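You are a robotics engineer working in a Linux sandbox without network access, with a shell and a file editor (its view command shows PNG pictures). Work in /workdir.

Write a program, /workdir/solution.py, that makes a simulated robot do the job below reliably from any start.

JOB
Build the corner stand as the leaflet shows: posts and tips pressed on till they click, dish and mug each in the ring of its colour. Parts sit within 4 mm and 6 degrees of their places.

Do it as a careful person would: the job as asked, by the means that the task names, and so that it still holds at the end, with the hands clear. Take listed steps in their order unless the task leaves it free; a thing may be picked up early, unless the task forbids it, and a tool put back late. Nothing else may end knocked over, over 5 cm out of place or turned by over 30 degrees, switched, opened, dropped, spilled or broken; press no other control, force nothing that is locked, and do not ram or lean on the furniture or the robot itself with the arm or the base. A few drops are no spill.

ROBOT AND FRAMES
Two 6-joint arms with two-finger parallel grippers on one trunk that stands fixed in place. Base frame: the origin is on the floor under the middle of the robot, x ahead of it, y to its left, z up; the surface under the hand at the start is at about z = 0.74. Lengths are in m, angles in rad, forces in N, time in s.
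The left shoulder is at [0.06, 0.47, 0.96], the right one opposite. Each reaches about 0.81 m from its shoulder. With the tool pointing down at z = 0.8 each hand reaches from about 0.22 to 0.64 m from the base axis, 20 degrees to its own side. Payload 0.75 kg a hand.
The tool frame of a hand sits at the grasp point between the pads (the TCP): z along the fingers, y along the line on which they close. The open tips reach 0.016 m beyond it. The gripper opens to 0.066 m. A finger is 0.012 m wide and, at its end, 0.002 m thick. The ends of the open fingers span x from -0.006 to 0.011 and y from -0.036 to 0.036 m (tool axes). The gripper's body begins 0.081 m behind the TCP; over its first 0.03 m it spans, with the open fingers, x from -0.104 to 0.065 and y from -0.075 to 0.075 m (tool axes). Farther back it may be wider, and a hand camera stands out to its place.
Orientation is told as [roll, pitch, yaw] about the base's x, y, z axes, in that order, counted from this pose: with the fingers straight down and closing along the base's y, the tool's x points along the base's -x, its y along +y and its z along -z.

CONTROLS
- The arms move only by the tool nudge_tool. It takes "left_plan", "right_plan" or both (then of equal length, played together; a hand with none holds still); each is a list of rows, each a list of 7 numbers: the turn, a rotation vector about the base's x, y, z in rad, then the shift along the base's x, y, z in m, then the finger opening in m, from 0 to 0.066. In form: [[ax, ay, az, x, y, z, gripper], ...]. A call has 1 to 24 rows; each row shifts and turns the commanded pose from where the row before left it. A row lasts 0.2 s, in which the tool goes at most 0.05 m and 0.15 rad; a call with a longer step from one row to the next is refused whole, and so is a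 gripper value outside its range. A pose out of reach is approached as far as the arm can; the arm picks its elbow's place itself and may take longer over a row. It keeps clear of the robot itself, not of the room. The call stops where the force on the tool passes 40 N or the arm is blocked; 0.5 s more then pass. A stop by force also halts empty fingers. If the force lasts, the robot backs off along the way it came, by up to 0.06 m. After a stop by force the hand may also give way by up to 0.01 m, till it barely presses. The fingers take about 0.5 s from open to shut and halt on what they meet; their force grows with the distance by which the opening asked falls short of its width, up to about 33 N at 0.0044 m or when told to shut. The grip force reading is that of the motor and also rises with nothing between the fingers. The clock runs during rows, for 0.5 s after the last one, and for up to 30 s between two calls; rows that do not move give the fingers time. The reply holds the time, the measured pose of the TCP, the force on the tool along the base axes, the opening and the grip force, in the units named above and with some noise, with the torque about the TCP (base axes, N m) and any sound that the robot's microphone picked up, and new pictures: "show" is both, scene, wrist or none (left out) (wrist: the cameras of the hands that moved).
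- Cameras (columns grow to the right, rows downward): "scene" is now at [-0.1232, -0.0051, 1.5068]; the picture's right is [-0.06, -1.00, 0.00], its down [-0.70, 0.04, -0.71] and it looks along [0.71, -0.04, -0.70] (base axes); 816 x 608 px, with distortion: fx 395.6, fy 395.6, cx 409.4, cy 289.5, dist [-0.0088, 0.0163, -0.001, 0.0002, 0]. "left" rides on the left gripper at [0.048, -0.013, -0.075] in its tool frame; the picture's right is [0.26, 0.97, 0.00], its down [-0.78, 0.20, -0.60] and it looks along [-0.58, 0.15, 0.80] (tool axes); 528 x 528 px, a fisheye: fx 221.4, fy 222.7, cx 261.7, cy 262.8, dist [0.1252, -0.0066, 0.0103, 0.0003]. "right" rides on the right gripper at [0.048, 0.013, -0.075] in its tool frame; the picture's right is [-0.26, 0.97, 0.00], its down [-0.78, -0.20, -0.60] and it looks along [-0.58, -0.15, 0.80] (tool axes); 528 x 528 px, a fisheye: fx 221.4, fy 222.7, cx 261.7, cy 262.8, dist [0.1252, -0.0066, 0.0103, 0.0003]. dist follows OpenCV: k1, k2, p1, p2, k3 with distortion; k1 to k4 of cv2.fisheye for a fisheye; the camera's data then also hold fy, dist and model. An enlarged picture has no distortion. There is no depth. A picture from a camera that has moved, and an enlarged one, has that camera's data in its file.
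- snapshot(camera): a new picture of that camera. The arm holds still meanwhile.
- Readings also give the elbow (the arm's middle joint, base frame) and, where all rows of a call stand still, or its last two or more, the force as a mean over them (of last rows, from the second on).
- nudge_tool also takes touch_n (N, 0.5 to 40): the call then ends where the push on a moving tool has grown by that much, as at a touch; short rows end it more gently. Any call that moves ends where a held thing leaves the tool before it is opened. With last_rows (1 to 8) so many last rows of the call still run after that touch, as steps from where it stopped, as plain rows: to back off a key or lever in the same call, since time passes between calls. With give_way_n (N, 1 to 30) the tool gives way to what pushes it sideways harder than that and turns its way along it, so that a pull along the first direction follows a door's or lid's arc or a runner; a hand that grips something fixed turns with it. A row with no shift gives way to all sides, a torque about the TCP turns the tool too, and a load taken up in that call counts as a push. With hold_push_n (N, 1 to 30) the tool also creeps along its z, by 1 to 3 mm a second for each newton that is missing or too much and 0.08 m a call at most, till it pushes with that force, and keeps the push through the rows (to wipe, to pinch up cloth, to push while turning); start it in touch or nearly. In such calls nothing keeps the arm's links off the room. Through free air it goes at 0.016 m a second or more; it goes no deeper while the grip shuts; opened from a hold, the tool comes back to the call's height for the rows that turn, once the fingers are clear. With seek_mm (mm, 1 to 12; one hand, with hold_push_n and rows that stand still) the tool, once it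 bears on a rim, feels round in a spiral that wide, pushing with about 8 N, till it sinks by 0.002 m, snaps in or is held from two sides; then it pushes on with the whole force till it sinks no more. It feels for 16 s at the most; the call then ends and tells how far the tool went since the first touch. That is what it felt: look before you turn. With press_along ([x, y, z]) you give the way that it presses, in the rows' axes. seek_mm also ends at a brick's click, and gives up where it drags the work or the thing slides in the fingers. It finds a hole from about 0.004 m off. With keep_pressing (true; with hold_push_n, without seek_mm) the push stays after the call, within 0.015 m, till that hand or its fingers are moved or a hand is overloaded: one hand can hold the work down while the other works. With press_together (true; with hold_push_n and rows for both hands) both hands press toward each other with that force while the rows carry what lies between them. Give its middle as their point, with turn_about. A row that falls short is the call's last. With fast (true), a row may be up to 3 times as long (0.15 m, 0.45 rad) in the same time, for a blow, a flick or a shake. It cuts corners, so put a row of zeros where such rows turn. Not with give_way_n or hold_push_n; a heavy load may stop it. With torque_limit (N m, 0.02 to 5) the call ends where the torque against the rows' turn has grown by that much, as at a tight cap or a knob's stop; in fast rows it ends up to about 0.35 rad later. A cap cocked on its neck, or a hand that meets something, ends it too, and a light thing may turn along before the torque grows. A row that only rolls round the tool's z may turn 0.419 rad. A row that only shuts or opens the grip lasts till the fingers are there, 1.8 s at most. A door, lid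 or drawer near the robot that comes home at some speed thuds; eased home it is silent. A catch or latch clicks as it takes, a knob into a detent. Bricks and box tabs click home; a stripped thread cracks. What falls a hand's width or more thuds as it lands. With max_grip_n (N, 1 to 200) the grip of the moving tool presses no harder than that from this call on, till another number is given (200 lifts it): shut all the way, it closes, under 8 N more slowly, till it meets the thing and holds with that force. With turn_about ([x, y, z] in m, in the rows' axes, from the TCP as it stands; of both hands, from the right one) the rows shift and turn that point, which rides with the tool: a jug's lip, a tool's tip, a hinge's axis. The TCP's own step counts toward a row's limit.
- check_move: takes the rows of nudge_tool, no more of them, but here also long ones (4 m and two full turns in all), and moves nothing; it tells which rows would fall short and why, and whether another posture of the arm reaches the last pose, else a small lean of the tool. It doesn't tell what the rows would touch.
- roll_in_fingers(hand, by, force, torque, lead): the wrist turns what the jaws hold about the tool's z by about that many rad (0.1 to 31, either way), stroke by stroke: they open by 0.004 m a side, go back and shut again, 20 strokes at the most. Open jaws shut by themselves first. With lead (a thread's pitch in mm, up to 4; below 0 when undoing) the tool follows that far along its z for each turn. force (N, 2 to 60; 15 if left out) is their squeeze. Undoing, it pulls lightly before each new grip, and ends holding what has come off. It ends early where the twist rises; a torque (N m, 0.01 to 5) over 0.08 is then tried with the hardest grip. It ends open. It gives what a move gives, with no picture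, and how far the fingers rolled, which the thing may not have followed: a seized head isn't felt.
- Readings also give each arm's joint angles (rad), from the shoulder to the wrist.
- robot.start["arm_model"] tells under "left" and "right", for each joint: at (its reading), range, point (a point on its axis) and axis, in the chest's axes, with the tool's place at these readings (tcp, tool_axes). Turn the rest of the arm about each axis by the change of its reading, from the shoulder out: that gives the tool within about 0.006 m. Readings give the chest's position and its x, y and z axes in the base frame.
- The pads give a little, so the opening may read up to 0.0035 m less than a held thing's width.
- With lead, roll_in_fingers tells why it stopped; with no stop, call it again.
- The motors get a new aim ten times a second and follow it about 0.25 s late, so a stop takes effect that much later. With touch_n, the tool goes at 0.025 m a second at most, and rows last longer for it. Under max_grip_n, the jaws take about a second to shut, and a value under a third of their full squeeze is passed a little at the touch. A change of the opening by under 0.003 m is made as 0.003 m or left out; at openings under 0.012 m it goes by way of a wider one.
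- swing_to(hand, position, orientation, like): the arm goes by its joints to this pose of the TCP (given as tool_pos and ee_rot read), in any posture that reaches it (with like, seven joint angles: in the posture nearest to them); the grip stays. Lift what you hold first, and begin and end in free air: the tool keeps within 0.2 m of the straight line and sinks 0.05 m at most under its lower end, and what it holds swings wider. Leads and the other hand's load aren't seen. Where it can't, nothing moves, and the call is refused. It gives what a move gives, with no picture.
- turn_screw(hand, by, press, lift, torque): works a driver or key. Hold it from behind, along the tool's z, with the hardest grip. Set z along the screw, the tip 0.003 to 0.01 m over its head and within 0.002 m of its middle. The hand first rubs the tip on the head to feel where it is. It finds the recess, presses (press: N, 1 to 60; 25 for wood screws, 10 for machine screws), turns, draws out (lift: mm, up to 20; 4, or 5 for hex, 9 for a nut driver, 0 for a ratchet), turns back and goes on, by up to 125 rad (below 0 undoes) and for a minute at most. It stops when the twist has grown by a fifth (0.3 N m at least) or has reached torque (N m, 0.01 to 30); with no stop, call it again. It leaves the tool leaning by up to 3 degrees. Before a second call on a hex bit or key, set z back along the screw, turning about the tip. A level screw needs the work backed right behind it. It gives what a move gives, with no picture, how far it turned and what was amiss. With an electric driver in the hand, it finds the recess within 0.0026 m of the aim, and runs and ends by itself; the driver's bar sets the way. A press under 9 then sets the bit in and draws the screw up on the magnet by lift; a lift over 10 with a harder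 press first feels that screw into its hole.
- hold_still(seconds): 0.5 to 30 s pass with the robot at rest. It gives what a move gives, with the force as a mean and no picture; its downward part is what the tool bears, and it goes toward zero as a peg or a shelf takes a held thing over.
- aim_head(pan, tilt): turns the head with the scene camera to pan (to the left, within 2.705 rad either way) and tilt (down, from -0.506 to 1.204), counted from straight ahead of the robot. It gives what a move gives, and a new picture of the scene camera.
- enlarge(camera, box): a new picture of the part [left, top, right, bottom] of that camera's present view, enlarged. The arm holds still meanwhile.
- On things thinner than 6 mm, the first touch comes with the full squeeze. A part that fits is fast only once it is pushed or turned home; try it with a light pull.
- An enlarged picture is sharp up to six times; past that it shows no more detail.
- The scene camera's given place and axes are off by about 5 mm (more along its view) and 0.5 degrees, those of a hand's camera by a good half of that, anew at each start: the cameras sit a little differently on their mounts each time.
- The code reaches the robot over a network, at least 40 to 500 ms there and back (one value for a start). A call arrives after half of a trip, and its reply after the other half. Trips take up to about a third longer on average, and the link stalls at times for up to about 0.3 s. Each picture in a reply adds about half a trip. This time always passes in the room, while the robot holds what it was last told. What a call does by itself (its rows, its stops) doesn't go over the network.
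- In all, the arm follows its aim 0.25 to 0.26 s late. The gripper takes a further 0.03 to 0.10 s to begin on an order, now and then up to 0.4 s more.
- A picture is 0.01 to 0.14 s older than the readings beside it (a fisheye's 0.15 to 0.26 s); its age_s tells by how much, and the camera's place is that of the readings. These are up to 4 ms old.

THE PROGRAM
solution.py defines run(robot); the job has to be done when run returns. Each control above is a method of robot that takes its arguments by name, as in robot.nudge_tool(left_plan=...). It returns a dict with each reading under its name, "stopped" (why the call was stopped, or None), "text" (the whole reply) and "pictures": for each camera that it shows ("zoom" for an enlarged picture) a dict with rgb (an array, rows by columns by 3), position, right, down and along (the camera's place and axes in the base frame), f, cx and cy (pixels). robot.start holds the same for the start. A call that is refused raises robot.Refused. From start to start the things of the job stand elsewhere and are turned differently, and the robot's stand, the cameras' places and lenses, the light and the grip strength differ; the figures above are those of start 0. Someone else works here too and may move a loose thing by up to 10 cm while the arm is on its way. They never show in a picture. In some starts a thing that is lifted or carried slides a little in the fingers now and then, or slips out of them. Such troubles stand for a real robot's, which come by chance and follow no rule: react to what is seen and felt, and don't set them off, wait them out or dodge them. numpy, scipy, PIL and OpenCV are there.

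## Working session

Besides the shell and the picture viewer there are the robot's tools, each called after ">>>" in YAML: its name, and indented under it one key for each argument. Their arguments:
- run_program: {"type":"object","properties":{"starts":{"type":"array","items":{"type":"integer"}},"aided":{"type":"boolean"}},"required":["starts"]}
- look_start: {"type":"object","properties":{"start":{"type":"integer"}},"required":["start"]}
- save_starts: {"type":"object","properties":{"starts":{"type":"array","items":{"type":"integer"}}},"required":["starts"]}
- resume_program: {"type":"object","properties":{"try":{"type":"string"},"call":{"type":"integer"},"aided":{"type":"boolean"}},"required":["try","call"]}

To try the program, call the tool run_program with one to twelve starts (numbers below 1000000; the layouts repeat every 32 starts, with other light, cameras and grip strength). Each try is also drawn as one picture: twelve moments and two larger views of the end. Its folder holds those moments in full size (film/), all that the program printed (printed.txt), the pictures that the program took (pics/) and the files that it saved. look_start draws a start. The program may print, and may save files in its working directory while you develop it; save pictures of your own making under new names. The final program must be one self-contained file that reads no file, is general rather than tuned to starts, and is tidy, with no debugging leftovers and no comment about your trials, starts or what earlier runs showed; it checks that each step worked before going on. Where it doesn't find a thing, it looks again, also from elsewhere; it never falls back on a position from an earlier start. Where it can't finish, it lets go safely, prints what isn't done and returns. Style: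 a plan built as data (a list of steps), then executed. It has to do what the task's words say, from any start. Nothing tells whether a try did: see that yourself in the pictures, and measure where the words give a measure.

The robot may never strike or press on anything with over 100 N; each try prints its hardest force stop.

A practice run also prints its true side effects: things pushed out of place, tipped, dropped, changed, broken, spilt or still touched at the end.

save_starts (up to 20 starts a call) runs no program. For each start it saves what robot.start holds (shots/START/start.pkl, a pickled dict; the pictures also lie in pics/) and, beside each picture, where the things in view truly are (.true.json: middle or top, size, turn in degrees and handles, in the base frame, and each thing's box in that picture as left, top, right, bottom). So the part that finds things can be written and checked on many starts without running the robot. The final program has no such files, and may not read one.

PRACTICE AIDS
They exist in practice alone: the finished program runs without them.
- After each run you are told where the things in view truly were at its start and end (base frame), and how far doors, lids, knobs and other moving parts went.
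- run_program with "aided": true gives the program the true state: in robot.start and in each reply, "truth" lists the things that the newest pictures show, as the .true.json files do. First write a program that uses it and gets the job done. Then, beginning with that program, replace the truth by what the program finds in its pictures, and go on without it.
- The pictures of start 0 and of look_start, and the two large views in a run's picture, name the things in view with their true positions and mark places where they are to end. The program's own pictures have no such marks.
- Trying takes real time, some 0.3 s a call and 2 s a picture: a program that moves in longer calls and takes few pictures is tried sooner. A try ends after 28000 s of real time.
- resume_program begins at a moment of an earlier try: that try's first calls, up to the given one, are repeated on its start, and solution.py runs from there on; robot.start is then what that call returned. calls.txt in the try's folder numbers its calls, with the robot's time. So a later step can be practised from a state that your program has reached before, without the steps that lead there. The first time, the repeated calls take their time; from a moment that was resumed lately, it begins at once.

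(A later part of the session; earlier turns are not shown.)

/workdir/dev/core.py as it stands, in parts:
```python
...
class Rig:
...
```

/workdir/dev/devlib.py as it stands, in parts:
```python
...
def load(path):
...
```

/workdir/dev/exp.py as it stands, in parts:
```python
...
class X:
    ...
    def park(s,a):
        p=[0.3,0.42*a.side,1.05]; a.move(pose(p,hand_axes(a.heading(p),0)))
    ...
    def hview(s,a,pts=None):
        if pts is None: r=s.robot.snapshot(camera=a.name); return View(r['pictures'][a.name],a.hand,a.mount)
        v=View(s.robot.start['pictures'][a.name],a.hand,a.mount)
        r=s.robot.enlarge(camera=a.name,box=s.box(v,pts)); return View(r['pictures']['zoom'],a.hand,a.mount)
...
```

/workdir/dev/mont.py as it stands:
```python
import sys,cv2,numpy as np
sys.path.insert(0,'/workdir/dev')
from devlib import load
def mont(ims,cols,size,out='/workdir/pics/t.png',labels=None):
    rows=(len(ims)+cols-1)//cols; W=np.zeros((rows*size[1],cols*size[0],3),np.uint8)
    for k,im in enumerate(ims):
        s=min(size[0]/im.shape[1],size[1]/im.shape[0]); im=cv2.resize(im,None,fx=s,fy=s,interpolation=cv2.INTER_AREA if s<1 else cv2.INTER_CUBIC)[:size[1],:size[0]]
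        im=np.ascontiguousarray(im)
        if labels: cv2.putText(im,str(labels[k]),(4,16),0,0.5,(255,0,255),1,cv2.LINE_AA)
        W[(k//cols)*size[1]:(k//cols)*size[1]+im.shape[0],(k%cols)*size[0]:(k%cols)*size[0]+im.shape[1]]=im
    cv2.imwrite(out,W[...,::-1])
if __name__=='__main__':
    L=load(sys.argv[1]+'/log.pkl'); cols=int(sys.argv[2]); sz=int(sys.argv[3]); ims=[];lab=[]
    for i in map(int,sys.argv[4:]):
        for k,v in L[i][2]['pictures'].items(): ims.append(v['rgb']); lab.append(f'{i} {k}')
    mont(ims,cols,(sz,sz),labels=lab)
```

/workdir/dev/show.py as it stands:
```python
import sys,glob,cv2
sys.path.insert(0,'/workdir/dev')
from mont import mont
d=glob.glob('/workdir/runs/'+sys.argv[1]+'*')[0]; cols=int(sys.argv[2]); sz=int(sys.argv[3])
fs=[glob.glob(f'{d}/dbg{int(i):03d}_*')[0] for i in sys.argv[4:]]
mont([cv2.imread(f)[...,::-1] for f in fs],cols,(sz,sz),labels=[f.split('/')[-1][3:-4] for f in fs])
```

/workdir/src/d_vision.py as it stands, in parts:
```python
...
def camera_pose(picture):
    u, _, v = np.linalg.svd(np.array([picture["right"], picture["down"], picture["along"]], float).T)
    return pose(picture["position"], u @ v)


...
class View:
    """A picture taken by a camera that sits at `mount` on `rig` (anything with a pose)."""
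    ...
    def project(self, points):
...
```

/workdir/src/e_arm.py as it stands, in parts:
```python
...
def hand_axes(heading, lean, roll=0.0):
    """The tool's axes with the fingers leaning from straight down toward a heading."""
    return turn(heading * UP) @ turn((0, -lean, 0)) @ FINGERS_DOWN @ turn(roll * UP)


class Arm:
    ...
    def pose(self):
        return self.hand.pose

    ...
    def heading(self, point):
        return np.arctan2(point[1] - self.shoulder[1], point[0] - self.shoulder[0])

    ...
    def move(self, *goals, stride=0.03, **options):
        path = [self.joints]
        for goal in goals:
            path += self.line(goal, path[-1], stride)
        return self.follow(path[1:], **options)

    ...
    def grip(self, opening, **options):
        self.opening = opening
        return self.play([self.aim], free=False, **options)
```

View /workdir/pics/t.png

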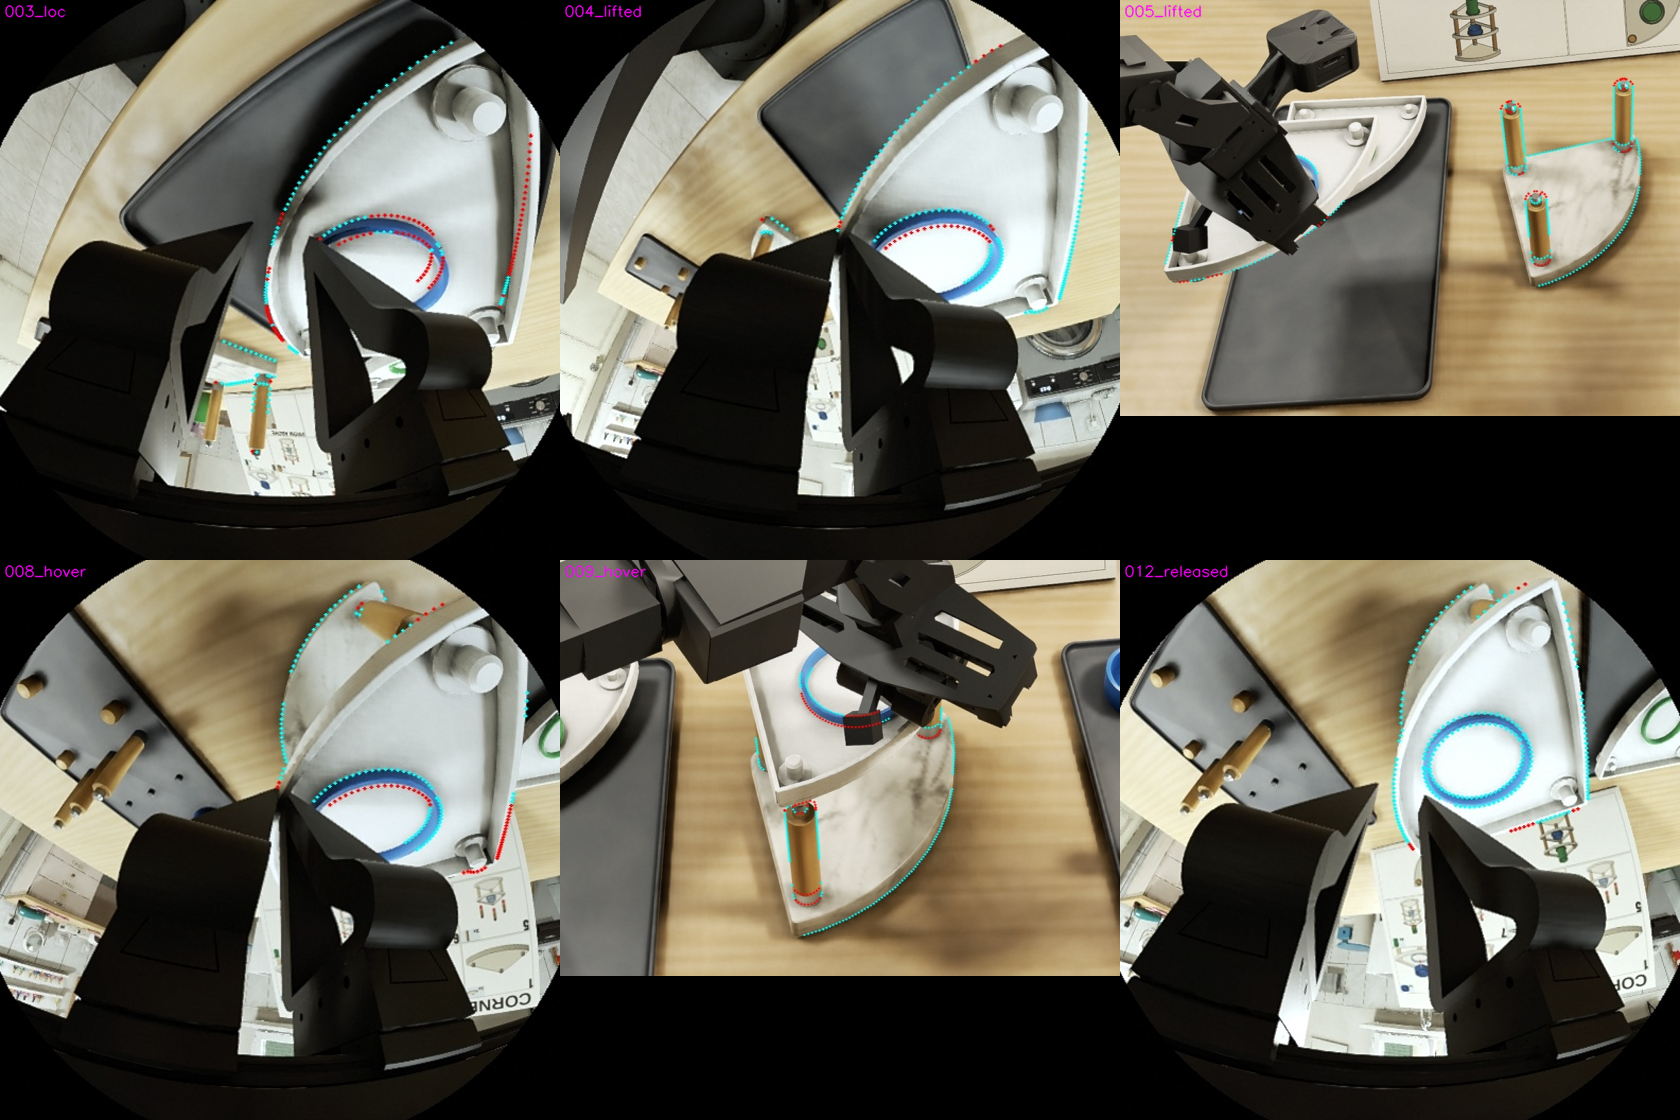

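```bash
cd /workdir
python3 - <<'E'
import json,glob,numpy as np
import collections
S=collections.defaultdict(list)
for s in range(32):
    f=glob.glob(f'shots/{s}/pics/*scene*.true.json') or glob.glob(f'shots/{s}/*scene*.true.json')
    T=json.load(open(f[0])); T=T if isinstance(T,list) else T.get('things',T)
    b=[t for t in T if 'base' in t['name']]
    for t in T:
        if t['tilt']==0 or 'leaf' in t['name']: S[t['name']].append([*t['centre'],*t['size'],t['yaw'],t['tilt'],*t.get('foot_top_z',[0,0])])
        else: print(s,t)
np.set_printoptions(precision=3,suppress=True,linewidth=200)
for k,v in S.items():
    v=np.array(v); print(k,len(v)); print('  ',v.min(0)); print('  ',v.max(0))
E
```

```text
2 {'name': 'post tip', 'centre': [0.395, -0.154, 0.749], 'size': [0.02, 0.02, 0.022], 'yaw': -8.0, 'tilt': 87, 'foot_top_z': [0.737, 0.762], 'box': [507, 227, 518, 236]}
30 {'name': 'post tip', 'centre': [0.485, 0.016, 0.749], 'size': [0.02, 0.02, 0.022], 'yaw': 170.0, 'tilt': 87, 'foot_top_z': [0.737, 0.762], 'box': [470, 321, 481, 330]}
31 {'name': 'post tip', 'centre': [0.443, -0.036, 0.749], 'size': [0.02, 0.02, 0.022], 'yaw': -177.0, 'tilt': 87, 'foot_top_z': [0.735, 0.764], 'box': [508, 245, 518, 254]}
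marble stand base 32
   [   0.411   -0.011    0.756    0.14     0.14     0.032 -117.       0.       0.74     0.772]
   [  0.51    0.199   0.756   0.14    0.14    0.032 -66.      0.      0.74    0.772]
soap shelf 32
   [  0.34    0.199   0.759   0.14    0.14    0.029 -94.      0.      0.745   0.774]
   [  0.416   0.415   0.759   0.14    0.14    0.029 -85.      0.      0.745   0.774]
mug shelf 32
   [  0.51    0.202   0.758   0.14    0.14    0.026 -94.      0.      0.745   0.771]
   [  0.586   0.424   0.758   0.14    0.14    0.026 -85.      0.      0.745   0.771]
round soap dish 32
   [   0.542   -0.271    0.752    0.056    0.056    0.024 -173.       0.       0.74     0.764]
   [  0.71   -0.017   0.757   0.056   0.056   0.024 178.      0.      0.745   0.769]
tooth mug 32
   [   0.528   -0.342    0.777    0.048    0.048    0.075 -160.       0.       0.74     0.815]
   [  0.735  -0.077   0.782   0.048   0.048   0.075 175.      0.      0.745   0.82 ]
bamboo post 192
   [  0.393  -0.334   0.792   0.018   0.018   0.094 -93.      0.      0.745   0.839]
   [  0.53   -0.004   0.792   0.018   0.018   0.094 -87.      0.      0.745   0.839]
post tip 93
   [   0.283   -0.327    0.751    0.02     0.02     0.022 -179.       0.       0.74     0.762]
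   [  0.626   0.062   0.756   0.02    0.02    0.022 176.      0.      0.745   0.767]
black shelf tray 30
   [  0.425   0.201   0.745   0.19    0.34    0.011 -94.      0.      0.74    0.751]
   [  0.501   0.419   0.745   0.19    0.34    0.011 -85.      0.      0.74    0.751]
black post tray 32
   [  0.425  -0.277   0.747   0.19    0.34    0.014 -93.      0.      0.74    0.754]
   [  0.495  -0.059   0.747   0.19    0.34    0.014 -87.      0.      0.74    0.754]
```

```bash
cd /workdir && cat > solution.py <<'E'
import sys; sys.path.insert(0,'/workdir/dev')
from exp import *
def run(robot):
    x=X(robot)
    for a in x.arms.values(): x.park(a)
    eye=np.array(robot.start['pictures']['scene']['position']); d=np.array([0.48,0.03,0.76])-eye
    r=x.robot.aim_head(pan=float(np.arctan2(d[1],d[0])),tilt=float(np.arctan2(-d[2],norm(d[:2]))))
    x.head=Rig(camera_pose(r['pictures']['scene'])); x.scene=View(r['pictures']['scene'],x.head)
    for y0,y1 in((-0.45,0.08),(-0.08,0.52)):
        u=x.scene.project(np.array([[px,py,0.75] for px in(0.26,0.78) for py in(y0,y1)])); lo,hi=u.min(0),u.max(0); asp=x.scene.size/x.scene.size[0]
        w=((hi-lo)/asp).max(); c=np.clip((lo+hi)/2,w*asp/2,x.scene.size-w*asp/2)
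        x.robot.enlarge(camera='scene',box=[int(v) for v in (*(c-w*asp/2),*(c+w*asp/2))])
    for a in x.arms.values():
        for p,lean in (([0.43,0.30 if a.side>0 else -0.2,0.97],0.0),([0.38,0.03*a.side,0.95],0.15)):
            a.move(pose(p,hand_axes(a.heading(p),lean))); a.grip(0.066); x.hview(a)
        a.grip(0.0); a.grip(0.0); x.hview(a); a.opening=0.066
        x.park(a)
E
```

```text
(no output)
```

>>> run_program:
  starts: [2,4,7,15,30,31,3,10,13,18,21,25]
  aided: true

```text
start 2: the program ran to its end; ended at 33 s after 25 calls; force stops 0; side effects: none; picture: runs/014_start2/film.png
truly, at the start (base frame, m): marble stand base middle [0.45, -0.008, 0.756], turned -94.0 degrees; soap shelf middle [0.341, 0.199, 0.759], turned -89.0 degrees; mug shelf middle [0.511, 0.202, 0.758], turned -89.0 degrees; round soap dish middle [0.545, -0.271, 0.757], turned -134.0 degrees; tooth mug middle [0.66, -0.342, 0.777], turned -160.0 degrees; bamboo post middle [0.462, -0.224, 0.792], turned -93.0 degrees; bamboo post middle [0.46, -0.279, 0.792], turned -93.0 degrees; bamboo post middle [0.457, -0.334, 0.792], turned -93.0 degrees; bamboo post middle [0.398, -0.221, 0.792], turned -93.0 degrees; bamboo post middle [0.395, -0.276, 0.792], turned -93.0 degrees; bamboo post middle [0.393, -0.331, 0.792], turned -93.0 degrees; post tip middle [0.395, -0.154, 0.749], turned -8.0 degrees; post tip middle [0.569, -0.139, 0.751], turned -107.0 degrees; post tip middle [0.288, -0.327, 0.756], turned 43.0 degrees; black post tray middle [0.425, -0.277, 0.747], turned -93.0 degrees; black shelf tray middle [0.426, 0.201, 0.745], turned -89.0 degrees
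truly, at the end (base frame, m): marble stand base middle [0.45, -0.008, 0.756], turned -94.0 degrees; soap shelf middle [0.341, 0.199, 0.759], turned -89.0 degrees; mug shelf middle [0.511, 0.202, 0.758], turned -89.0 degrees; round soap dish middle [0.545, -0.271, 0.757], turned -134.0 degrees; tooth mug middle [0.66, -0.342, 0.777], turned -160.0 degrees; bamboo post middle [0.462, -0.224, 0.792], turned -93.0 degrees; bamboo post middle [0.46, -0.279, 0.792], turned -93.0 degrees; bamboo post middle [0.457, -0.334, 0.792], turned -93.0 degrees; bamboo post middle [0.398, -0.221, 0.792], turned -93.0 degrees; bamboo post middle [0.395, -0.276, 0.792], turned -93.0 degrees; bamboo post middle [0.393, -0.331, 0.792], turned -93.0 degrees; post tip middle [0.395, -0.154, 0.749], turned -8.0 degrees; post tip middle [0.569, -0.139, 0.751], turned -107.0 degrees; post tip middle [0.288, -0.327, 0.756], turned 43.0 degrees; black post tray middle [0.425, -0.277, 0.747], turned -93.0 degrees; black shelf tray middle [0.426, 0.201, 0.745], turned -89.0 degrees

start 4: the program ran to its end; ended at 42 s after 25 calls; force stops 0; side effects: none; picture: runs/014_start4/film.png
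truly, at the start (base frame, m): marble stand base middle [0.448, 0.189, 0.756], turned -88.0 degrees; soap shelf middle [0.366, 0.397, 0.759], turned -90.0 degrees; mug shelf middle [0.536, 0.398, 0.758], turned -90.0 degrees; round soap dish middle [0.563, -0.017, 0.757], turned -90.0 degrees; tooth mug middle [0.563, -0.103, 0.782], turned -90.0 degrees; bamboo post middle [0.48, -0.005, 0.792], turned -90.0 degrees; bamboo post middle [0.48, -0.06, 0.792], turned -90.0 degrees; bamboo post middle [0.48, -0.115, 0.792], turned -90.0 degrees; bamboo post middle [0.415, -0.005, 0.792], turned -90.0 degrees; bamboo post middle [0.415, -0.06, 0.792], turned -90.0 degrees; bamboo post middle [0.415, -0.115, 0.792], turned -90.0 degrees; post tip middle [0.3, 0.054, 0.751], turned -54.0 degrees; post tip middle [0.482, 0.062, 0.751], turned 176.0 degrees; post tip middle [0.319, 0.004, 0.756], turned -92.0 degrees; black post tray middle [0.445, -0.06, 0.747], turned -90.0 degrees; black shelf tray middle [0.451, 0.397, 0.745], turned -90.0 degrees
truly, at the end (base frame, m): marble stand base middle [0.448, 0.189, 0.756], turned -88.0 degrees; soap shelf middle [0.366, 0.397, 0.759], turned -90.0 degrees; mug shelf middle [0.536, 0.398, 0.758], turned -90.0 degrees; round soap dish middle [0.563, -0.017, 0.757], turned -90.0 degrees; tooth mug middle [0.563, -0.103, 0.782], turned -90.0 degrees; bamboo post middle [0.48, -0.005, 0.792], turned -90.0 degrees; bamboo post middle [0.48, -0.06, 0.792], turned -90.0 degrees; bamboo post middle [0.48, -0.115, 0.792], turned -90.0 degrees; bamboo post middle [0.415, -0.005, 0.792], turned -90.0 degrees; bamboo post middle [0.415, -0.06, 0.792], turned -90.0 degrees; bamboo post middle [0.415, -0.115, 0.792], turned -90.0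 degrees; post tip middle [0.3, 0.054, 0.751], turned -54.0 degrees; post tip middle [0.482, 0.062, 0.751], turned 176.0 degrees; post tip middle [0.319, 0.004, 0.756], turned -92.0 degrees; black shelf tray middle [0.451, 0.397, 0.745], turned -90.0 degrees

start 7: the program ran to its end; ended at 38 s after 25 calls; force stops 0; side effects: none; picture: runs/014_start7/film.png
truly, at the start (base frame, m): marble stand base middle [0.429, 0.021, 0.756], turned -101.0 degrees; soap shelf middle [0.352, 0.262, 0.759], turned -89.0 degrees; mug shelf middle [0.522, 0.264, 0.758], turned -89.0 degrees; round soap dish middle [0.542, -0.238, 0.757], turned -76.0 degrees; tooth mug middle [0.719, -0.26, 0.777], turned -93.0 degrees; bamboo post middle [0.469, -0.167, 0.792], turned -89.0 degrees; bamboo post middle [0.47, -0.222, 0.792], turned -89.0 degrees; bamboo post middle [0.471, -0.277, 0.792], turned -89.0 degrees; bamboo post middle [0.404, -0.168, 0.792], turned -89.0 degrees; bamboo post middle [0.405, -0.223, 0.792], turned -89.0 degrees; bamboo post middle [0.406, -0.278, 0.792], turned -89.0 degrees; post tip middle [0.364, -0.18, 0.756], turned -113.0 degrees; post tip middle [0.326, -0.088, 0.751], turned -179.0 degrees; post tip middle [0.299, -0.242, 0.756], turned 147.0 degrees; black shelf tray middle [0.437, 0.263, 0.745], turned -89.0 degrees; black post tray middle [0.435, -0.223, 0.747], turned -89.0 degrees
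truly, at the end (base frame, m): marble stand base middle [0.429, 0.021, 0.756], turned -101.0 degrees; soap shelf middle [0.352, 0.262, 0.759], turned -89.0 degrees; mug shelf middle [0.522, 0.264, 0.758], turned -89.0 degrees; round soap dish middle [0.542, -0.238, 0.757], turned -76.0 degrees; tooth mug middle [0.719, -0.26, 0.777], turned -93.0 degrees; bamboo post middle [0.469, -0.167, 0.792], turned -89.0 degrees; bamboo post middle [0.47, -0.222, 0.792], turned -89.0 degrees; bamboo post middle [0.471, -0.277, 0.792], turned -89.0 degrees; bamboo post middle [0.404, -0.168, 0.792], turned -89.0 degrees; bamboo post middle [0.405, -0.223, 0.792], turned -89.0 degrees; bamboo post middle [0.406, -0.278, 0.792], turned -89.0 degrees; post tip middle [0.364, -0.18, 0.756], turned -113.0 degrees; post tip middle [0.326, -0.088, 0.751], turned -179.0 degrees; post tip middle [0.299, -0.242, 0.756], turned 147.0 degrees; black shelf tray middle [0.437, 0.263, 0.745], turned -89.0 degrees; black post tray middle [0.435, -0.223, 0.747], turned -89.0 degrees

start 15: the program ran to its end; ended at 40 s after 25 calls; force stops 0; side effects: none; picture: runs/014_start15/film.png
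truly, at the start (base frame, m): marble stand base middle [0.51, 0.015, 0.756], turned -68.0 degrees; soap shelf middle [0.401, 0.252, 0.759], turned -92.0 degrees; mug shelf middle [0.571, 0.247, 0.758], turned -92.0 degrees; round soap dish middle [0.613, -0.167, 0.757], turned -90.0 degrees; tooth mug middle [0.596, -0.256, 0.782], turned -15.0 degrees; bamboo post middle [0.53, -0.155, 0.792], turned -90.0 degrees; bamboo post middle [0.53, -0.21, 0.792], turned -90.0 degrees; bamboo post middle [0.53, -0.265, 0.792], turned -90.0 degrees; bamboo post middle [0.465, -0.155, 0.792], turned -90.0 degrees; bamboo post middle [0.465, -0.21, 0.792], turned -90.0 degrees; bamboo post middle [0.465, -0.265, 0.792], turned -90.0 degrees; post tip middle [0.337, -0.177, 0.756], turned -90.0 degrees; post tip middle [0.369, -0.094, 0.751], turned -42.0 degrees; post tip middle [0.412, -0.274, 0.756], turned 147.0 degrees; black post tray middle [0.495, -0.21, 0.747], turned -90.0 degrees; black shelf tray middle [0.486, 0.25, 0.745], turned -92.0 degrees
truly, at the end (base frame, m): marble stand base middle [0.51, 0.015, 0.756], turned -68.0 degrees; soap shelf middle [0.401, 0.252, 0.759], turned -92.0 degrees; mug shelf middle [0.571, 0.247, 0.758], turned -92.0 degrees; round soap dish middle [0.613, -0.167, 0.757], turned -90.0 degrees; tooth mug middle [0.596, -0.256, 0.782], turned -15.0 degrees; bamboo post middle [0.53, -0.155, 0.792], turned -90.0 degrees; bamboo post middle [0.53, -0.21, 0.792], turned -90.0 degrees; bamboo post middle [0.53, -0.265, 0.792], turned -90.0 degrees; bamboo post middle [0.465, -0.155, 0.792], turned -90.0 degrees; bamboo post middle [0.465, -0.21, 0.792], turned -90.0 degrees; bamboo post middle [0.465, -0.265, 0.792], turned -90.0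 degrees; post tip middle [0.337, -0.177, 0.756], turned -90.0 degrees; post tip middle [0.369, -0.094, 0.751], turned -42.0 degrees; post tip middle [0.412, -0.274, 0.756], turned 147.0 degrees; black shelf tray middle [0.486, 0.25, 0.745], turned -92.0 degrees; black post tray middle [0.495, -0.21, 0.747], turned -90.0 degrees

start 30: the program ran to its end; ended at 42 s after 25 calls; force stops 0; side effects: none; picture: runs/014_start30/film.png
truly, at the start (base frame, m): marble stand base middle [0.483, 0.147, 0.756], turned -96.0 degrees; soap shelf middle [0.398, 0.355, 0.759], turned -94.0 degrees; mug shelf middle [0.568, 0.344, 0.758], turned -94.0 degrees; round soap dish middle [0.593, -0.084, 0.757], turned -173.0 degrees; tooth mug middle [0.613, -0.153, 0.782], turned -90.0 degrees; bamboo post middle [0.53, -0.055, 0.792], turned -90.0 degrees; bamboo post middle [0.53, -0.11, 0.792], turned -90.0 degrees; bamboo post middle [0.53, -0.165, 0.792], turned -90.0 degrees; bamboo post middle [0.465, -0.055, 0.792], turned -90.0 degrees; bamboo post middle [0.465, -0.11, 0.792], turned -90.0 degrees; bamboo post middle [0.465, -0.165, 0.792], turned -90.0 degrees; post tip middle [0.357, -0.062, 0.756], turned 95.0 degrees; post tip middle [0.545, 0.009, 0.751], turned -166.0 degrees; post tip middle [0.485, 0.016, 0.749], turned 170.0 degrees; black post tray middle [0.495, -0.11, 0.747], turned -90.0 degrees; black shelf tray middle [0.483, 0.35, 0.745], turned -94.0 degrees
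truly, at the end (base frame, m): marble stand base middle [0.483, 0.147, 0.756], turned -96.0 degrees; soap shelf middle [0.398, 0.355, 0.759], turned -94.0 degrees; mug shelf middle [0.568, 0.344, 0.758], turned -94.0 degrees; round soap dish middle [0.593, -0.084, 0.757], turned -173.0 degrees; tooth mug middle [0.613, -0.153, 0.782], turned -90.0 degrees; bamboo post middle [0.53, -0.055, 0.792], turned -90.0 degrees; bamboo post middle [0.53, -0.11, 0.792], turned -90.0 degrees; bamboo post middle [0.53, -0.165, 0.792], turned -90.0 degrees; bamboo post middle [0.465, -0.055, 0.792], turned -90.0 degrees; bamboo post middle [0.465, -0.11, 0.792], turned -90.0 degrees; bamboo post middle [0.465, -0.165, 0.792], turned -90.0 degrees; post tip middle [0.357, -0.062, 0.756], turned 95.0 degrees; post tip middle [0.545, 0.009, 0.751], turned -166.0 degrees; post tip middle [0.485, 0.016, 0.749], turned 170.0 degrees; black shelf tray middle [0.483, 0.35, 0.745], turned -94.0 degrees

start 31: the program ran to its end; ended at 38 s after 25 calls; force stops 0; side effects: none; picture: runs/014_start31/film.png
truly, at the start (base frame, m): marble stand base middle [0.423, 0.069, 0.756], turned -113.0 degrees; soap shelf middle [0.348, 0.308, 0.759], turned -89.0 degrees; mug shelf middle [0.518, 0.312, 0.758], turned -89.0 degrees; round soap dish middle [0.675, -0.224, 0.752], turned 143.0 degrees; tooth mug middle [0.563, -0.203, 0.782], turned -90.0 degrees; bamboo post middle [0.48, -0.105, 0.792], turned -90.0 degrees; bamboo post middle [0.48, -0.16, 0.792], turned -90.0 degrees; bamboo post middle [0.48, -0.215, 0.792], turned -90.0 degrees; bamboo post middle [0.415, -0.105, 0.792], turned -90.0 degrees; bamboo post middle [0.415, -0.16, 0.792],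 turned -90.0 degrees; bamboo post middle [0.415, -0.215, 0.792], turned -90.0 degrees; post tip middle [0.443, -0.036, 0.749], turned -177.0 degrees; post tip middle [0.299, -0.132, 0.756], turned 149.0 degrees; post tip middle [0.372, -0.118, 0.756], turned 139.0 degrees; black post tray middle [0.445, -0.16, 0.747], turned -90.0 degrees; black shelf tray middle [0.433, 0.31, 0.745], turned -89.0 degrees
truly, at the end (base frame, m): marble stand base middle [0.423, 0.069, 0.756], turned -113.0 degrees; soap shelf middle [0.348, 0.308, 0.759], turned -89.0 degrees; mug shelf middle [0.518, 0.312, 0.758], turned -89.0 degrees; round soap dish middle [0.675, -0.224, 0.752], turned 143.0 degrees; tooth mug middle [0.563, -0.203, 0.782], turned -90.0 degrees; bamboo post middle [0.48, -0.105, 0.792], turned -90.0 degrees; bamboo post middle [0.48, -0.16, 0.792], turned -90.0 degrees; bamboo post middle [0.48, -0.215, 0.792], turned -90.0 degrees; bamboo post middle [0.415, -0.105, 0.792], turned -90.0 degrees; bamboo post middle [0.415, -0.16, 0.792], turned -90.0 degrees; bamboo post middle [0.415, -0.215, 0.792], turned -90.0 degrees; post tip middle [0.443, -0.036, 0.749], turned -177.0 degrees; post tip middle [0.299, -0.132, 0.756], turned 149.0 degrees; post tip middle [0.372, -0.118, 0.756], turned 139.0 degrees; black shelf tray middle [0.433, 0.31, 0.745], turned -89.0 degrees; black post tray middle [0.445, -0.16, 0.747], turned -90.0 degrees

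start 3: the program ran to its end; ended at 37 s after 25 calls; force stops 0; side effects: none; picture: runs/014_start3/film.png
truly, at the start (base frame, m): marble stand base middle [0.416, 0.199, 0.756], turned -76.0 degrees; soap shelf middle [0.367, 0.415, 0.759], turned -87.0 degrees; mug shelf middle [0.536, 0.424, 0.758], turned -87.0 degrees; round soap dish middle [0.563, -0.017, 0.757], turned -90.0 degrees; tooth mug middle [0.7, -0.077, 0.777], turned 25.0 degrees; bamboo post middle [0.48, -0.005, 0.792], turned -90.0 degrees; bamboo post middle [0.48, -0.06, 0.792], turned -90.0 degrees; bamboo post middle [0.48, -0.115, 0.792], turned -90.0 degrees; bamboo post middle [0.415, -0.005, 0.792], turned -90.0 degrees; bamboo post middle [0.415, -0.06, 0.792], turned -90.0 degrees; bamboo post middle [0.415, -0.115, 0.792], turned -90.0 degrees; post tip middle [0.359, -0.096, 0.756], turned -170.0 degrees; post tip middle [0.477, 0.05, 0.751], turned 93.0 degrees; post tip middle [0.288, -0.031, 0.756], turned -168.0 degrees; black post tray middle [0.445, -0.06, 0.747], turned -90.0 degrees; black shelf tray middle [0.452, 0.419, 0.745], turned -87.0 degrees
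truly, at the end (base frame, m): marble stand base middle [0.416, 0.199, 0.756], turned -76.0 degrees; soap shelf middle [0.367, 0.415, 0.759], turned -87.0 degrees; mug shelf middle [0.536, 0.424, 0.758], turned -87.0 degrees; round soap dish middle [0.563, -0.017, 0.757], turned -90.0 degrees; tooth mug middle [0.7, -0.077, 0.777], turned 25.0 degrees; bamboo post middle [0.48, -0.005, 0.792], turned -90.0 degrees; bamboo post middle [0.48, -0.06, 0.792], turned -90.0 degrees; bamboo post middle [0.48, -0.115, 0.792], turned -90.0 degrees; bamboo post middle [0.415, -0.005, 0.792], turned -90.0 degrees; bamboo post middle [0.415, -0.06, 0.792], turned -90.0 degrees; bamboo post middle [0.415, -0.115, 0.792], turned -90.0 degrees; post tip middle [0.359, -0.096, 0.756], turned -170.0 degrees; post tip middle [0.477, 0.05, 0.751], turned 93.0 degrees; post tip middle [0.288, -0.031, 0.756], turned -168.0 degrees; black shelf tray middle [0.452, 0.419, 0.745], turned -87.0 degrees

start 10: the program ran to its end; ended at 33 s after 25 calls; force stops 0; side effects: none; picture: runs/014_start10/film.png
truly, at the start (base frame, m): marble stand base middle [0.432, 0.065, 0.756], turned -92.0 degrees; soap shelf middle [0.36, 0.32, 0.759], turned -90.0 degrees; mug shelf middle [0.53, 0.32, 0.758], turned -90.0 degrees; round soap dish middle [0.562, -0.122, 0.757], turned -90.0 degrees; tooth mug middle [0.587, -0.23, 0.782], turned 78.0 degrees; bamboo post middle [0.479, -0.11, 0.792], turned -90.0 degrees; bamboo post middle [0.479, -0.165, 0.792], turned -90.0 degrees; bamboo post middle [0.48, -0.22, 0.792], turned -90.0 degrees; bamboo post middle [0.414, -0.111, 0.792], turned -90.0 degrees; bamboo post middle [0.414, -0.166, 0.792], turned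 -90.0 degrees; bamboo post middle [0.415, -0.221, 0.792], turned -90.0 degrees; post tip middle [0.426, -0.045, 0.751], turned 121.0 degrees; post tip middle [0.322, -0.175, 0.756], turned -123.0 degrees; post tip middle [0.378, -0.167, 0.756], turned 89.0 degrees; black post tray middle [0.444, -0.166, 0.747], turned -90.0 degrees; black shelf tray middle [0.445, 0.32, 0.745], turned -90.0 degrees
truly, at the end (base frame, m): marble stand base middle [0.432, 0.065, 0.756], turned -92.0 degrees; soap shelf middle [0.36, 0.32, 0.759], turned -90.0 degrees; mug shelf middle [0.53, 0.32, 0.758], turned -90.0 degrees; round soap dish middle [0.562, -0.122, 0.757], turned -90.0 degrees; tooth mug middle [0.587, -0.23, 0.782], turned 78.0 degrees; bamboo post middle [0.479, -0.11, 0.792], turned -90.0 degrees; bamboo post middle [0.479, -0.165, 0.792], turned -90.0 degrees; bamboo post middle [0.48, -0.22, 0.792], turned -90.0 degrees; bamboo post middle [0.414, -0.111, 0.792], turned -90.0 degrees; bamboo post middle [0.414, -0.166, 0.792], turned -90.0 degrees; bamboo post middle [0.415, -0.221, 0.792], turned -90.0 degrees; post tip middle [0.426, -0.045, 0.751], turned 121.0 degrees; post tip middle [0.322, -0.175, 0.756], turned -123.0 degrees; post tip middle [0.378, -0.167, 0.756], turned 89.0 degrees; black shelf tray middle [0.445, 0.32, 0.745], turned -90.0 degrees; black post tray middle [0.444, -0.166, 0.747], turned -90.0 degrees

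start 13: the program ran to its end; ended at 39 s after 25 calls; force stops 0; side effects: none; picture: runs/014_start13/film.png
truly, at the start (base frame, m): marble stand base middle [0.456, 0.044, 0.756], turned -116.0 degrees; soap shelf middle [0.365, 0.254, 0.759], turned -87.0 degrees; mug shelf middle [0.535, 0.262, 0.758], turned -87.0 degrees; round soap dish middle [0.563, -0.167, 0.757], turned -90.0 degrees; tooth mug middle [0.563, -0.253, 0.782], turned -90.0 degrees; bamboo post middle [0.48, -0.155, 0.792], turned -90.0 degrees; bamboo post middle [0.48, -0.21, 0.792], turned -90.0 degrees; bamboo post middle [0.48, -0.265, 0.792], turned -90.0 degrees; bamboo post middle [0.415, -0.155, 0.792], turned -90.0 degrees; bamboo post middle [0.415, -0.21, 0.792], turned -90.0 degrees; bamboo post middle [0.415, -0.265, 0.792], turned -90.0 degrees; post tip middle [0.377, -0.164, 0.756], turned 169.0 degrees; post tip middle [0.31, -0.278, 0.756], turned 78.0 degrees; post tip middle [0.42, -0.093, 0.751], turned -139.0 degrees; black shelf tray middle [0.45, 0.258, 0.745], turned -87.0 degrees; black post tray middle [0.445, -0.21, 0.747], turned -90.0 degrees
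truly, at the end (base frame, m): marble stand base middle [0.456, 0.044, 0.756], turned -116.0 degrees; soap shelf middle [0.365, 0.254, 0.759], turned -87.0 degrees; mug shelf middle [0.535, 0.262, 0.758], turned -87.0 degrees; round soap dish middle [0.563, -0.167, 0.757], turned -90.0 degrees; tooth mug middle [0.563, -0.253, 0.782], turned -90.0 degrees; bamboo post middle [0.48, -0.155, 0.792], turned -90.0 degrees; bamboo post middle [0.48, -0.21, 0.792], turned -90.0 degrees; bamboo post middle [0.48, -0.265, 0.792], turned -90.0 degrees; bamboo post middle [0.415, -0.155, 0.792], turned -90.0 degrees; bamboo post middle [0.415, -0.21, 0.792], turned -90.0 degrees; bamboo post middle [0.415, -0.265, 0.792], turned -90.0 degrees; post tip middle [0.377, -0.164, 0.756], turned 169.0 degrees; post tip middle [0.31, -0.278, 0.756], turned 78.0 degrees; post tip middle [0.42, -0.093, 0.751], turned -139.0 degrees; black shelf tray middle [0.45, 0.258, 0.745], turned -87.0 degrees; black post tray middle [0.445, -0.21, 0.747], turned -90.0 degrees

start 18: the program ran to its end; ended at 38 s after 25 calls; force stops 0; side effects: none; picture: runs/014_start18/film.png
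truly, at the start (base frame, m): marble stand base middle [0.499, -0.002, 0.756], turned -89.0 degrees; soap shelf middle [0.415, 0.221, 0.759], turned -90.0 degrees; mug shelf middle [0.585, 0.219, 0.758], turned -90.0 degrees; round soap dish middle [0.613, -0.217, 0.757], turned -90.0 degrees; tooth mug middle [0.613, -0.323, 0.782], turned 22.0 degrees; bamboo post middle [0.53, -0.205, 0.792], turned -90.0 degrees; bamboo post middle [0.53, -0.26, 0.792], turned -90.0 degrees; bamboo post middle [0.53, -0.315, 0.792], turned -90.0 degrees; bamboo post middle [0.465, -0.205, 0.792], turned -90.0 degrees; bamboo post middle [0.465, -0.26, 0.792], turned -90.0 degrees; bamboo post middle [0.465, -0.315, 0.792], turned -90.0 degrees; post tip middle [0.499, -0.142, 0.751], turned -61.0 degrees; post tip middle [0.435, -0.14, 0.751], turned 169.0 degrees; post tip middle [0.428, -0.201, 0.756], turned 34.0 degrees; black post tray middle [0.495, -0.26, 0.747], turned -90.0 degrees; black shelf tray middle [0.5, 0.22, 0.745], turned -90.0 degrees
truly, at the end (base frame, m): marble stand base middle [0.499, -0.002, 0.756], turned -89.0 degrees; soap shelf middle [0.415, 0.221, 0.759], turned -90.0 degrees; mug shelf middle [0.585, 0.219, 0.758], turned -90.0 degrees; round soap dish middle [0.613, -0.217, 0.757], turned -90.0 degrees; tooth mug middle [0.613, -0.323, 0.782], turned 22.0 degrees; bamboo post middle [0.53, -0.205, 0.792], turned -90.0 degrees; bamboo post middle [0.53, -0.26, 0.792], turned -90.0 degrees; bamboo post middle [0.53, -0.315, 0.792], turned -90.0 degrees; bamboo post middle [0.465, -0.205, 0.792], turned -90.0 degrees; bamboo post middle [0.465, -0.26, 0.792], turned -90.0 degrees; bamboo post middle [0.465, -0.315, 0.792], turned -90.0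 degrees; post tip middle [0.499, -0.142, 0.751], turned -61.0 degrees; post tip middle [0.435, -0.14, 0.751], turned 169.0 degrees; post tip middle [0.428, -0.201, 0.756], turned 34.0 degrees; black post tray middle [0.495, -0.26, 0.747], turned -90.0 degrees; black shelf tray middle [0.5, 0.22, 0.745], turned -90.0 degrees

start 21: the program ran to its end; ended at 34 s after 25 calls; force stops 0; side effects: none; picture: runs/014_start21/film.png
truly, at the start (base frame, m): marble stand base middle [0.456, 0.099, 0.756], turned -66.0 degrees; soap shelf middle [0.346, 0.317, 0.759], turned -92.0 degrees; mug shelf middle [0.515, 0.312, 0.758], turned -92.0 degrees; round soap dish middle [0.563, -0.117, 0.757], turned -90.0 degrees; tooth mug middle [0.545, -0.195, 0.782], turned 52.0 degrees; bamboo post middle [0.48, -0.105, 0.792], turned -90.0 degrees; bamboo post middle [0.48, -0.16, 0.792], turned -90.0 degrees; bamboo post middle [0.48, -0.215, 0.792], turned -90.0 degrees; bamboo post middle [0.415, -0.105, 0.792], turned -90.0 degrees; bamboo post middle [0.415, -0.16, 0.792], turned -90.0 degrees; bamboo post middle [0.415, -0.215, 0.792], turned -90.0 degrees; post tip middle [0.294, -0.041, 0.751], turned -44.0 degrees; post tip middle [0.308, -0.172, 0.756], turned 176.0 degrees; post tip middle [0.289, -0.228, 0.756], turned -149.0 degrees; black post tray middle [0.445, -0.16, 0.747], turned -90.0 degrees; black shelf tray middle [0.431, 0.314, 0.745], turned -92.0 degrees
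truly, at the end (base frame, m): marble stand base middle [0.456, 0.099, 0.756], turned -66.0 degrees; soap shelf middle [0.346, 0.317, 0.759], turned -92.0 degrees; mug shelf middle [0.515, 0.312, 0.758], turned -92.0 degrees; round soap dish middle [0.563, -0.117, 0.757], turned -90.0 degrees; tooth mug middle [0.545, -0.195, 0.782], turned 52.0 degrees; bamboo post middle [0.48, -0.105, 0.792], turned -90.0 degrees; bamboo post middle [0.48, -0.16, 0.792], turned -90.0 degrees; bamboo post middle [0.48, -0.215, 0.792], turned -90.0 degrees; bamboo post middle [0.415, -0.105, 0.792], turned -90.0 degrees; bamboo post middle [0.415, -0.16, 0.792], turned -90.0 degrees; bamboo post middle [0.415, -0.215, 0.792], turned -90.0 degrees; post tip middle [0.294, -0.041, 0.751], turned -44.0 degrees; post tip middle [0.308, -0.172, 0.756], turned 176.0 degrees; post tip middle [0.289, -0.228, 0.756], turned -149.0 degrees; black shelf tray middle [0.431, 0.314, 0.745], turned -92.0 degrees; black post tray middle [0.445, -0.16, 0.747], turned -90.0 degrees

start 25: the program ran to its end; ended at 35 s after 25 calls; force stops 0; side effects: none; picture: runs/014_start25/film.png
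truly, at the start (base frame, m): marble stand base middle [0.413, 0.17, 0.756], turned -101.0 degrees; soap shelf middle [0.354, 0.401, 0.759], turned -93.0 degrees; mug shelf middle [0.523, 0.393, 0.758], turned -93.0 degrees; round soap dish middle [0.563, -0.017, 0.757], turned -90.0 degrees; tooth mug middle [0.578, -0.107, 0.782], turned -91.0 degrees; bamboo post middle [0.48, -0.005, 0.792], turned -90.0 degrees; bamboo post middle [0.48, -0.06, 0.792], turned -90.0 degrees; bamboo post middle [0.48, -0.115, 0.792], turned -90.0 degrees; bamboo post middle [0.415, -0.005, 0.792], turned -90.0 degrees; bamboo post middle [0.415, -0.06, 0.792], turned -90.0 degrees; bamboo post middle [0.415, -0.115, 0.792], turned -90.0 degrees; post tip middle [0.288, -0.059, 0.756], turned 56.0 degrees; post tip middle [0.35, -0.119, 0.756], turned 136.0 degrees; post tip middle [0.431, 0.057, 0.751], turned -140.0 degrees; black post tray middle [0.445, -0.06, 0.747], turned -90.0 degrees
truly, at the end (base frame, m): marble stand base middle [0.413, 0.17, 0.756], turned -101.0 degrees; soap shelf middle [0.354, 0.401, 0.759], turned -93.0 degrees; mug shelf middle [0.523, 0.393, 0.758], turned -93.0 degrees; round soap dish middle [0.563, -0.017, 0.757], turned -90.0 degrees; tooth mug middle [0.578, -0.107, 0.782], turned -91.0 degrees; bamboo post middle [0.48, -0.005, 0.792], turned -90.0 degrees; bamboo post middle [0.48, -0.06, 0.792], turned -90.0 degrees; bamboo post middle [0.48, -0.115, 0.792], turned -90.0 degrees; bamboo post middle [0.415, -0.005, 0.792], turned -90.0 degrees; bamboo post middle [0.415, -0.06, 0.792], turned -90.0 degrees; bamboo post middle [0.415, -0.115, 0.792], turned -90.0 degrees; post tip middle [0.288, -0.059, 0.756], turned 56.0 degrees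; post tip middle [0.35, -0.119, 0.756], turned 136.0 degrees; post tip middle [0.431, 0.057, 0.751], turned -140.0 degrees; black shelf tray middle [0.438, 0.397, 0.745], turned -93.0 degrees
```

```bash
cd /workdir
python3 - <<'E'
import sys; sys.path.insert(0,'dev')
from core import *
ims=[];lab=[]
for s in [2,4,7,15,30,31,3,10,13,18,21,25]:
    L=load(f'runs/014_start{s}/log.pkl')
    if s==2: print([(i,n,list(r['pictures'])) for i,(n,kw,r) in enumerate(L) if r['pictures']], L[4][1],L[5][1])
    ims.append(L[4][2]['pictures']['zoom']['rgb']); lab.append(s)
    for n,kw,r in L:
        t=[t for t in r.get('truth',[]) if 'leaf' in t['name']]
        if t: print(s,t[0]); break
mont(ims,4,(480,358),labels=lab)
E
```

```text
[(0, 'start', ['scene', 'right', 'left']), (3, 'aim_head', ['scene']), (4, 'enlarge', ['zoom']), (5, 'enlarge', ['zoom']), (8, 'snapshot', ['left']), (11, 'snapshot', ['left']), (14, 'snapshot', ['left']), (18, 'snapshot', ['right']), (21, 'snapshot', ['right']), (24, 'snapshot', ['right'])] {'camera': 'scene', 'box': [379, 214, 627, 399]} {'camera': 'scene', 'box': [178, 200, 453, 405]}
2 {'name': 'corner stand leaflet', 'centre': [0.728, -0.061, 0.873], 'size': [0.42, 0.193, 0.265], 'yaw': -87.0, 'tilt': 0, 'foot_top_z': [0.74, 1.005]}
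4 {'name': 'corner stand leaflet', 'centre': [0.738, 0.187, 0.873], 'size': [0.42, 0.193, 0.265], 'yaw': -89.0, 'tilt': 0, 'foot_top_z': [0.74, 1.005]}
30 {'name': 'corner stand leaflet', 'centre': [0.778, 0.216, 0.873], 'size': [0.42, 0.193, 0.265], 'yaw': -91.0, 'tilt': 0, 'foot_top_z': [0.74, 1.005]}
31 {'name': 'corner stand leaflet', 'centre': [0.74, 0.08, 0.873], 'size': [0.42, 0.193, 0.265], 'yaw': -90.0, 'tilt': 0, 'foot_top_z': [0.74, 1.005]}
3 {'name': 'corner stand leaflet', 'centre': [0.746, 0.197, 0.873], 'size': [0.42, 0.193, 0.265], 'yaw': -91.0, 'tilt': 0, 'foot_top_z': [0.74, 1.005]}
10 {'name': 'corner stand leaflet', 'centre': [0.745, 0.089, 0.873], 'size': [0.42, 0.193, 0.265], 'yaw': -93.0, 'tilt': 0, 'foot_top_z': [0.74, 1.005]}
13 {'name': 'corner stand leaflet', 'centre': [0.744, 0.084, 0.873], 'size': [0.42, 0.193, 0.265], 'yaw': -90.0, 'tilt': 0, 'foot_top_z': [0.74, 1.005]}
18 {'name': 'corner stand leaflet', 'centre': [0.786, -0.057, 0.873], 'size': [0.42, 0.193, 0.265], 'yaw': -90.0, 'tilt': 0, 'foot_top_z': [0.74, 1.005]}
25 {'name': 'corner stand leaflet', 'centre': [0.745, 0.159, 0.873], 'size': [0.42, 0.193, 0.265], 'yaw': -91.0, 'tilt': 0, 'foot_top_z': [0.74, 1.005]}
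```

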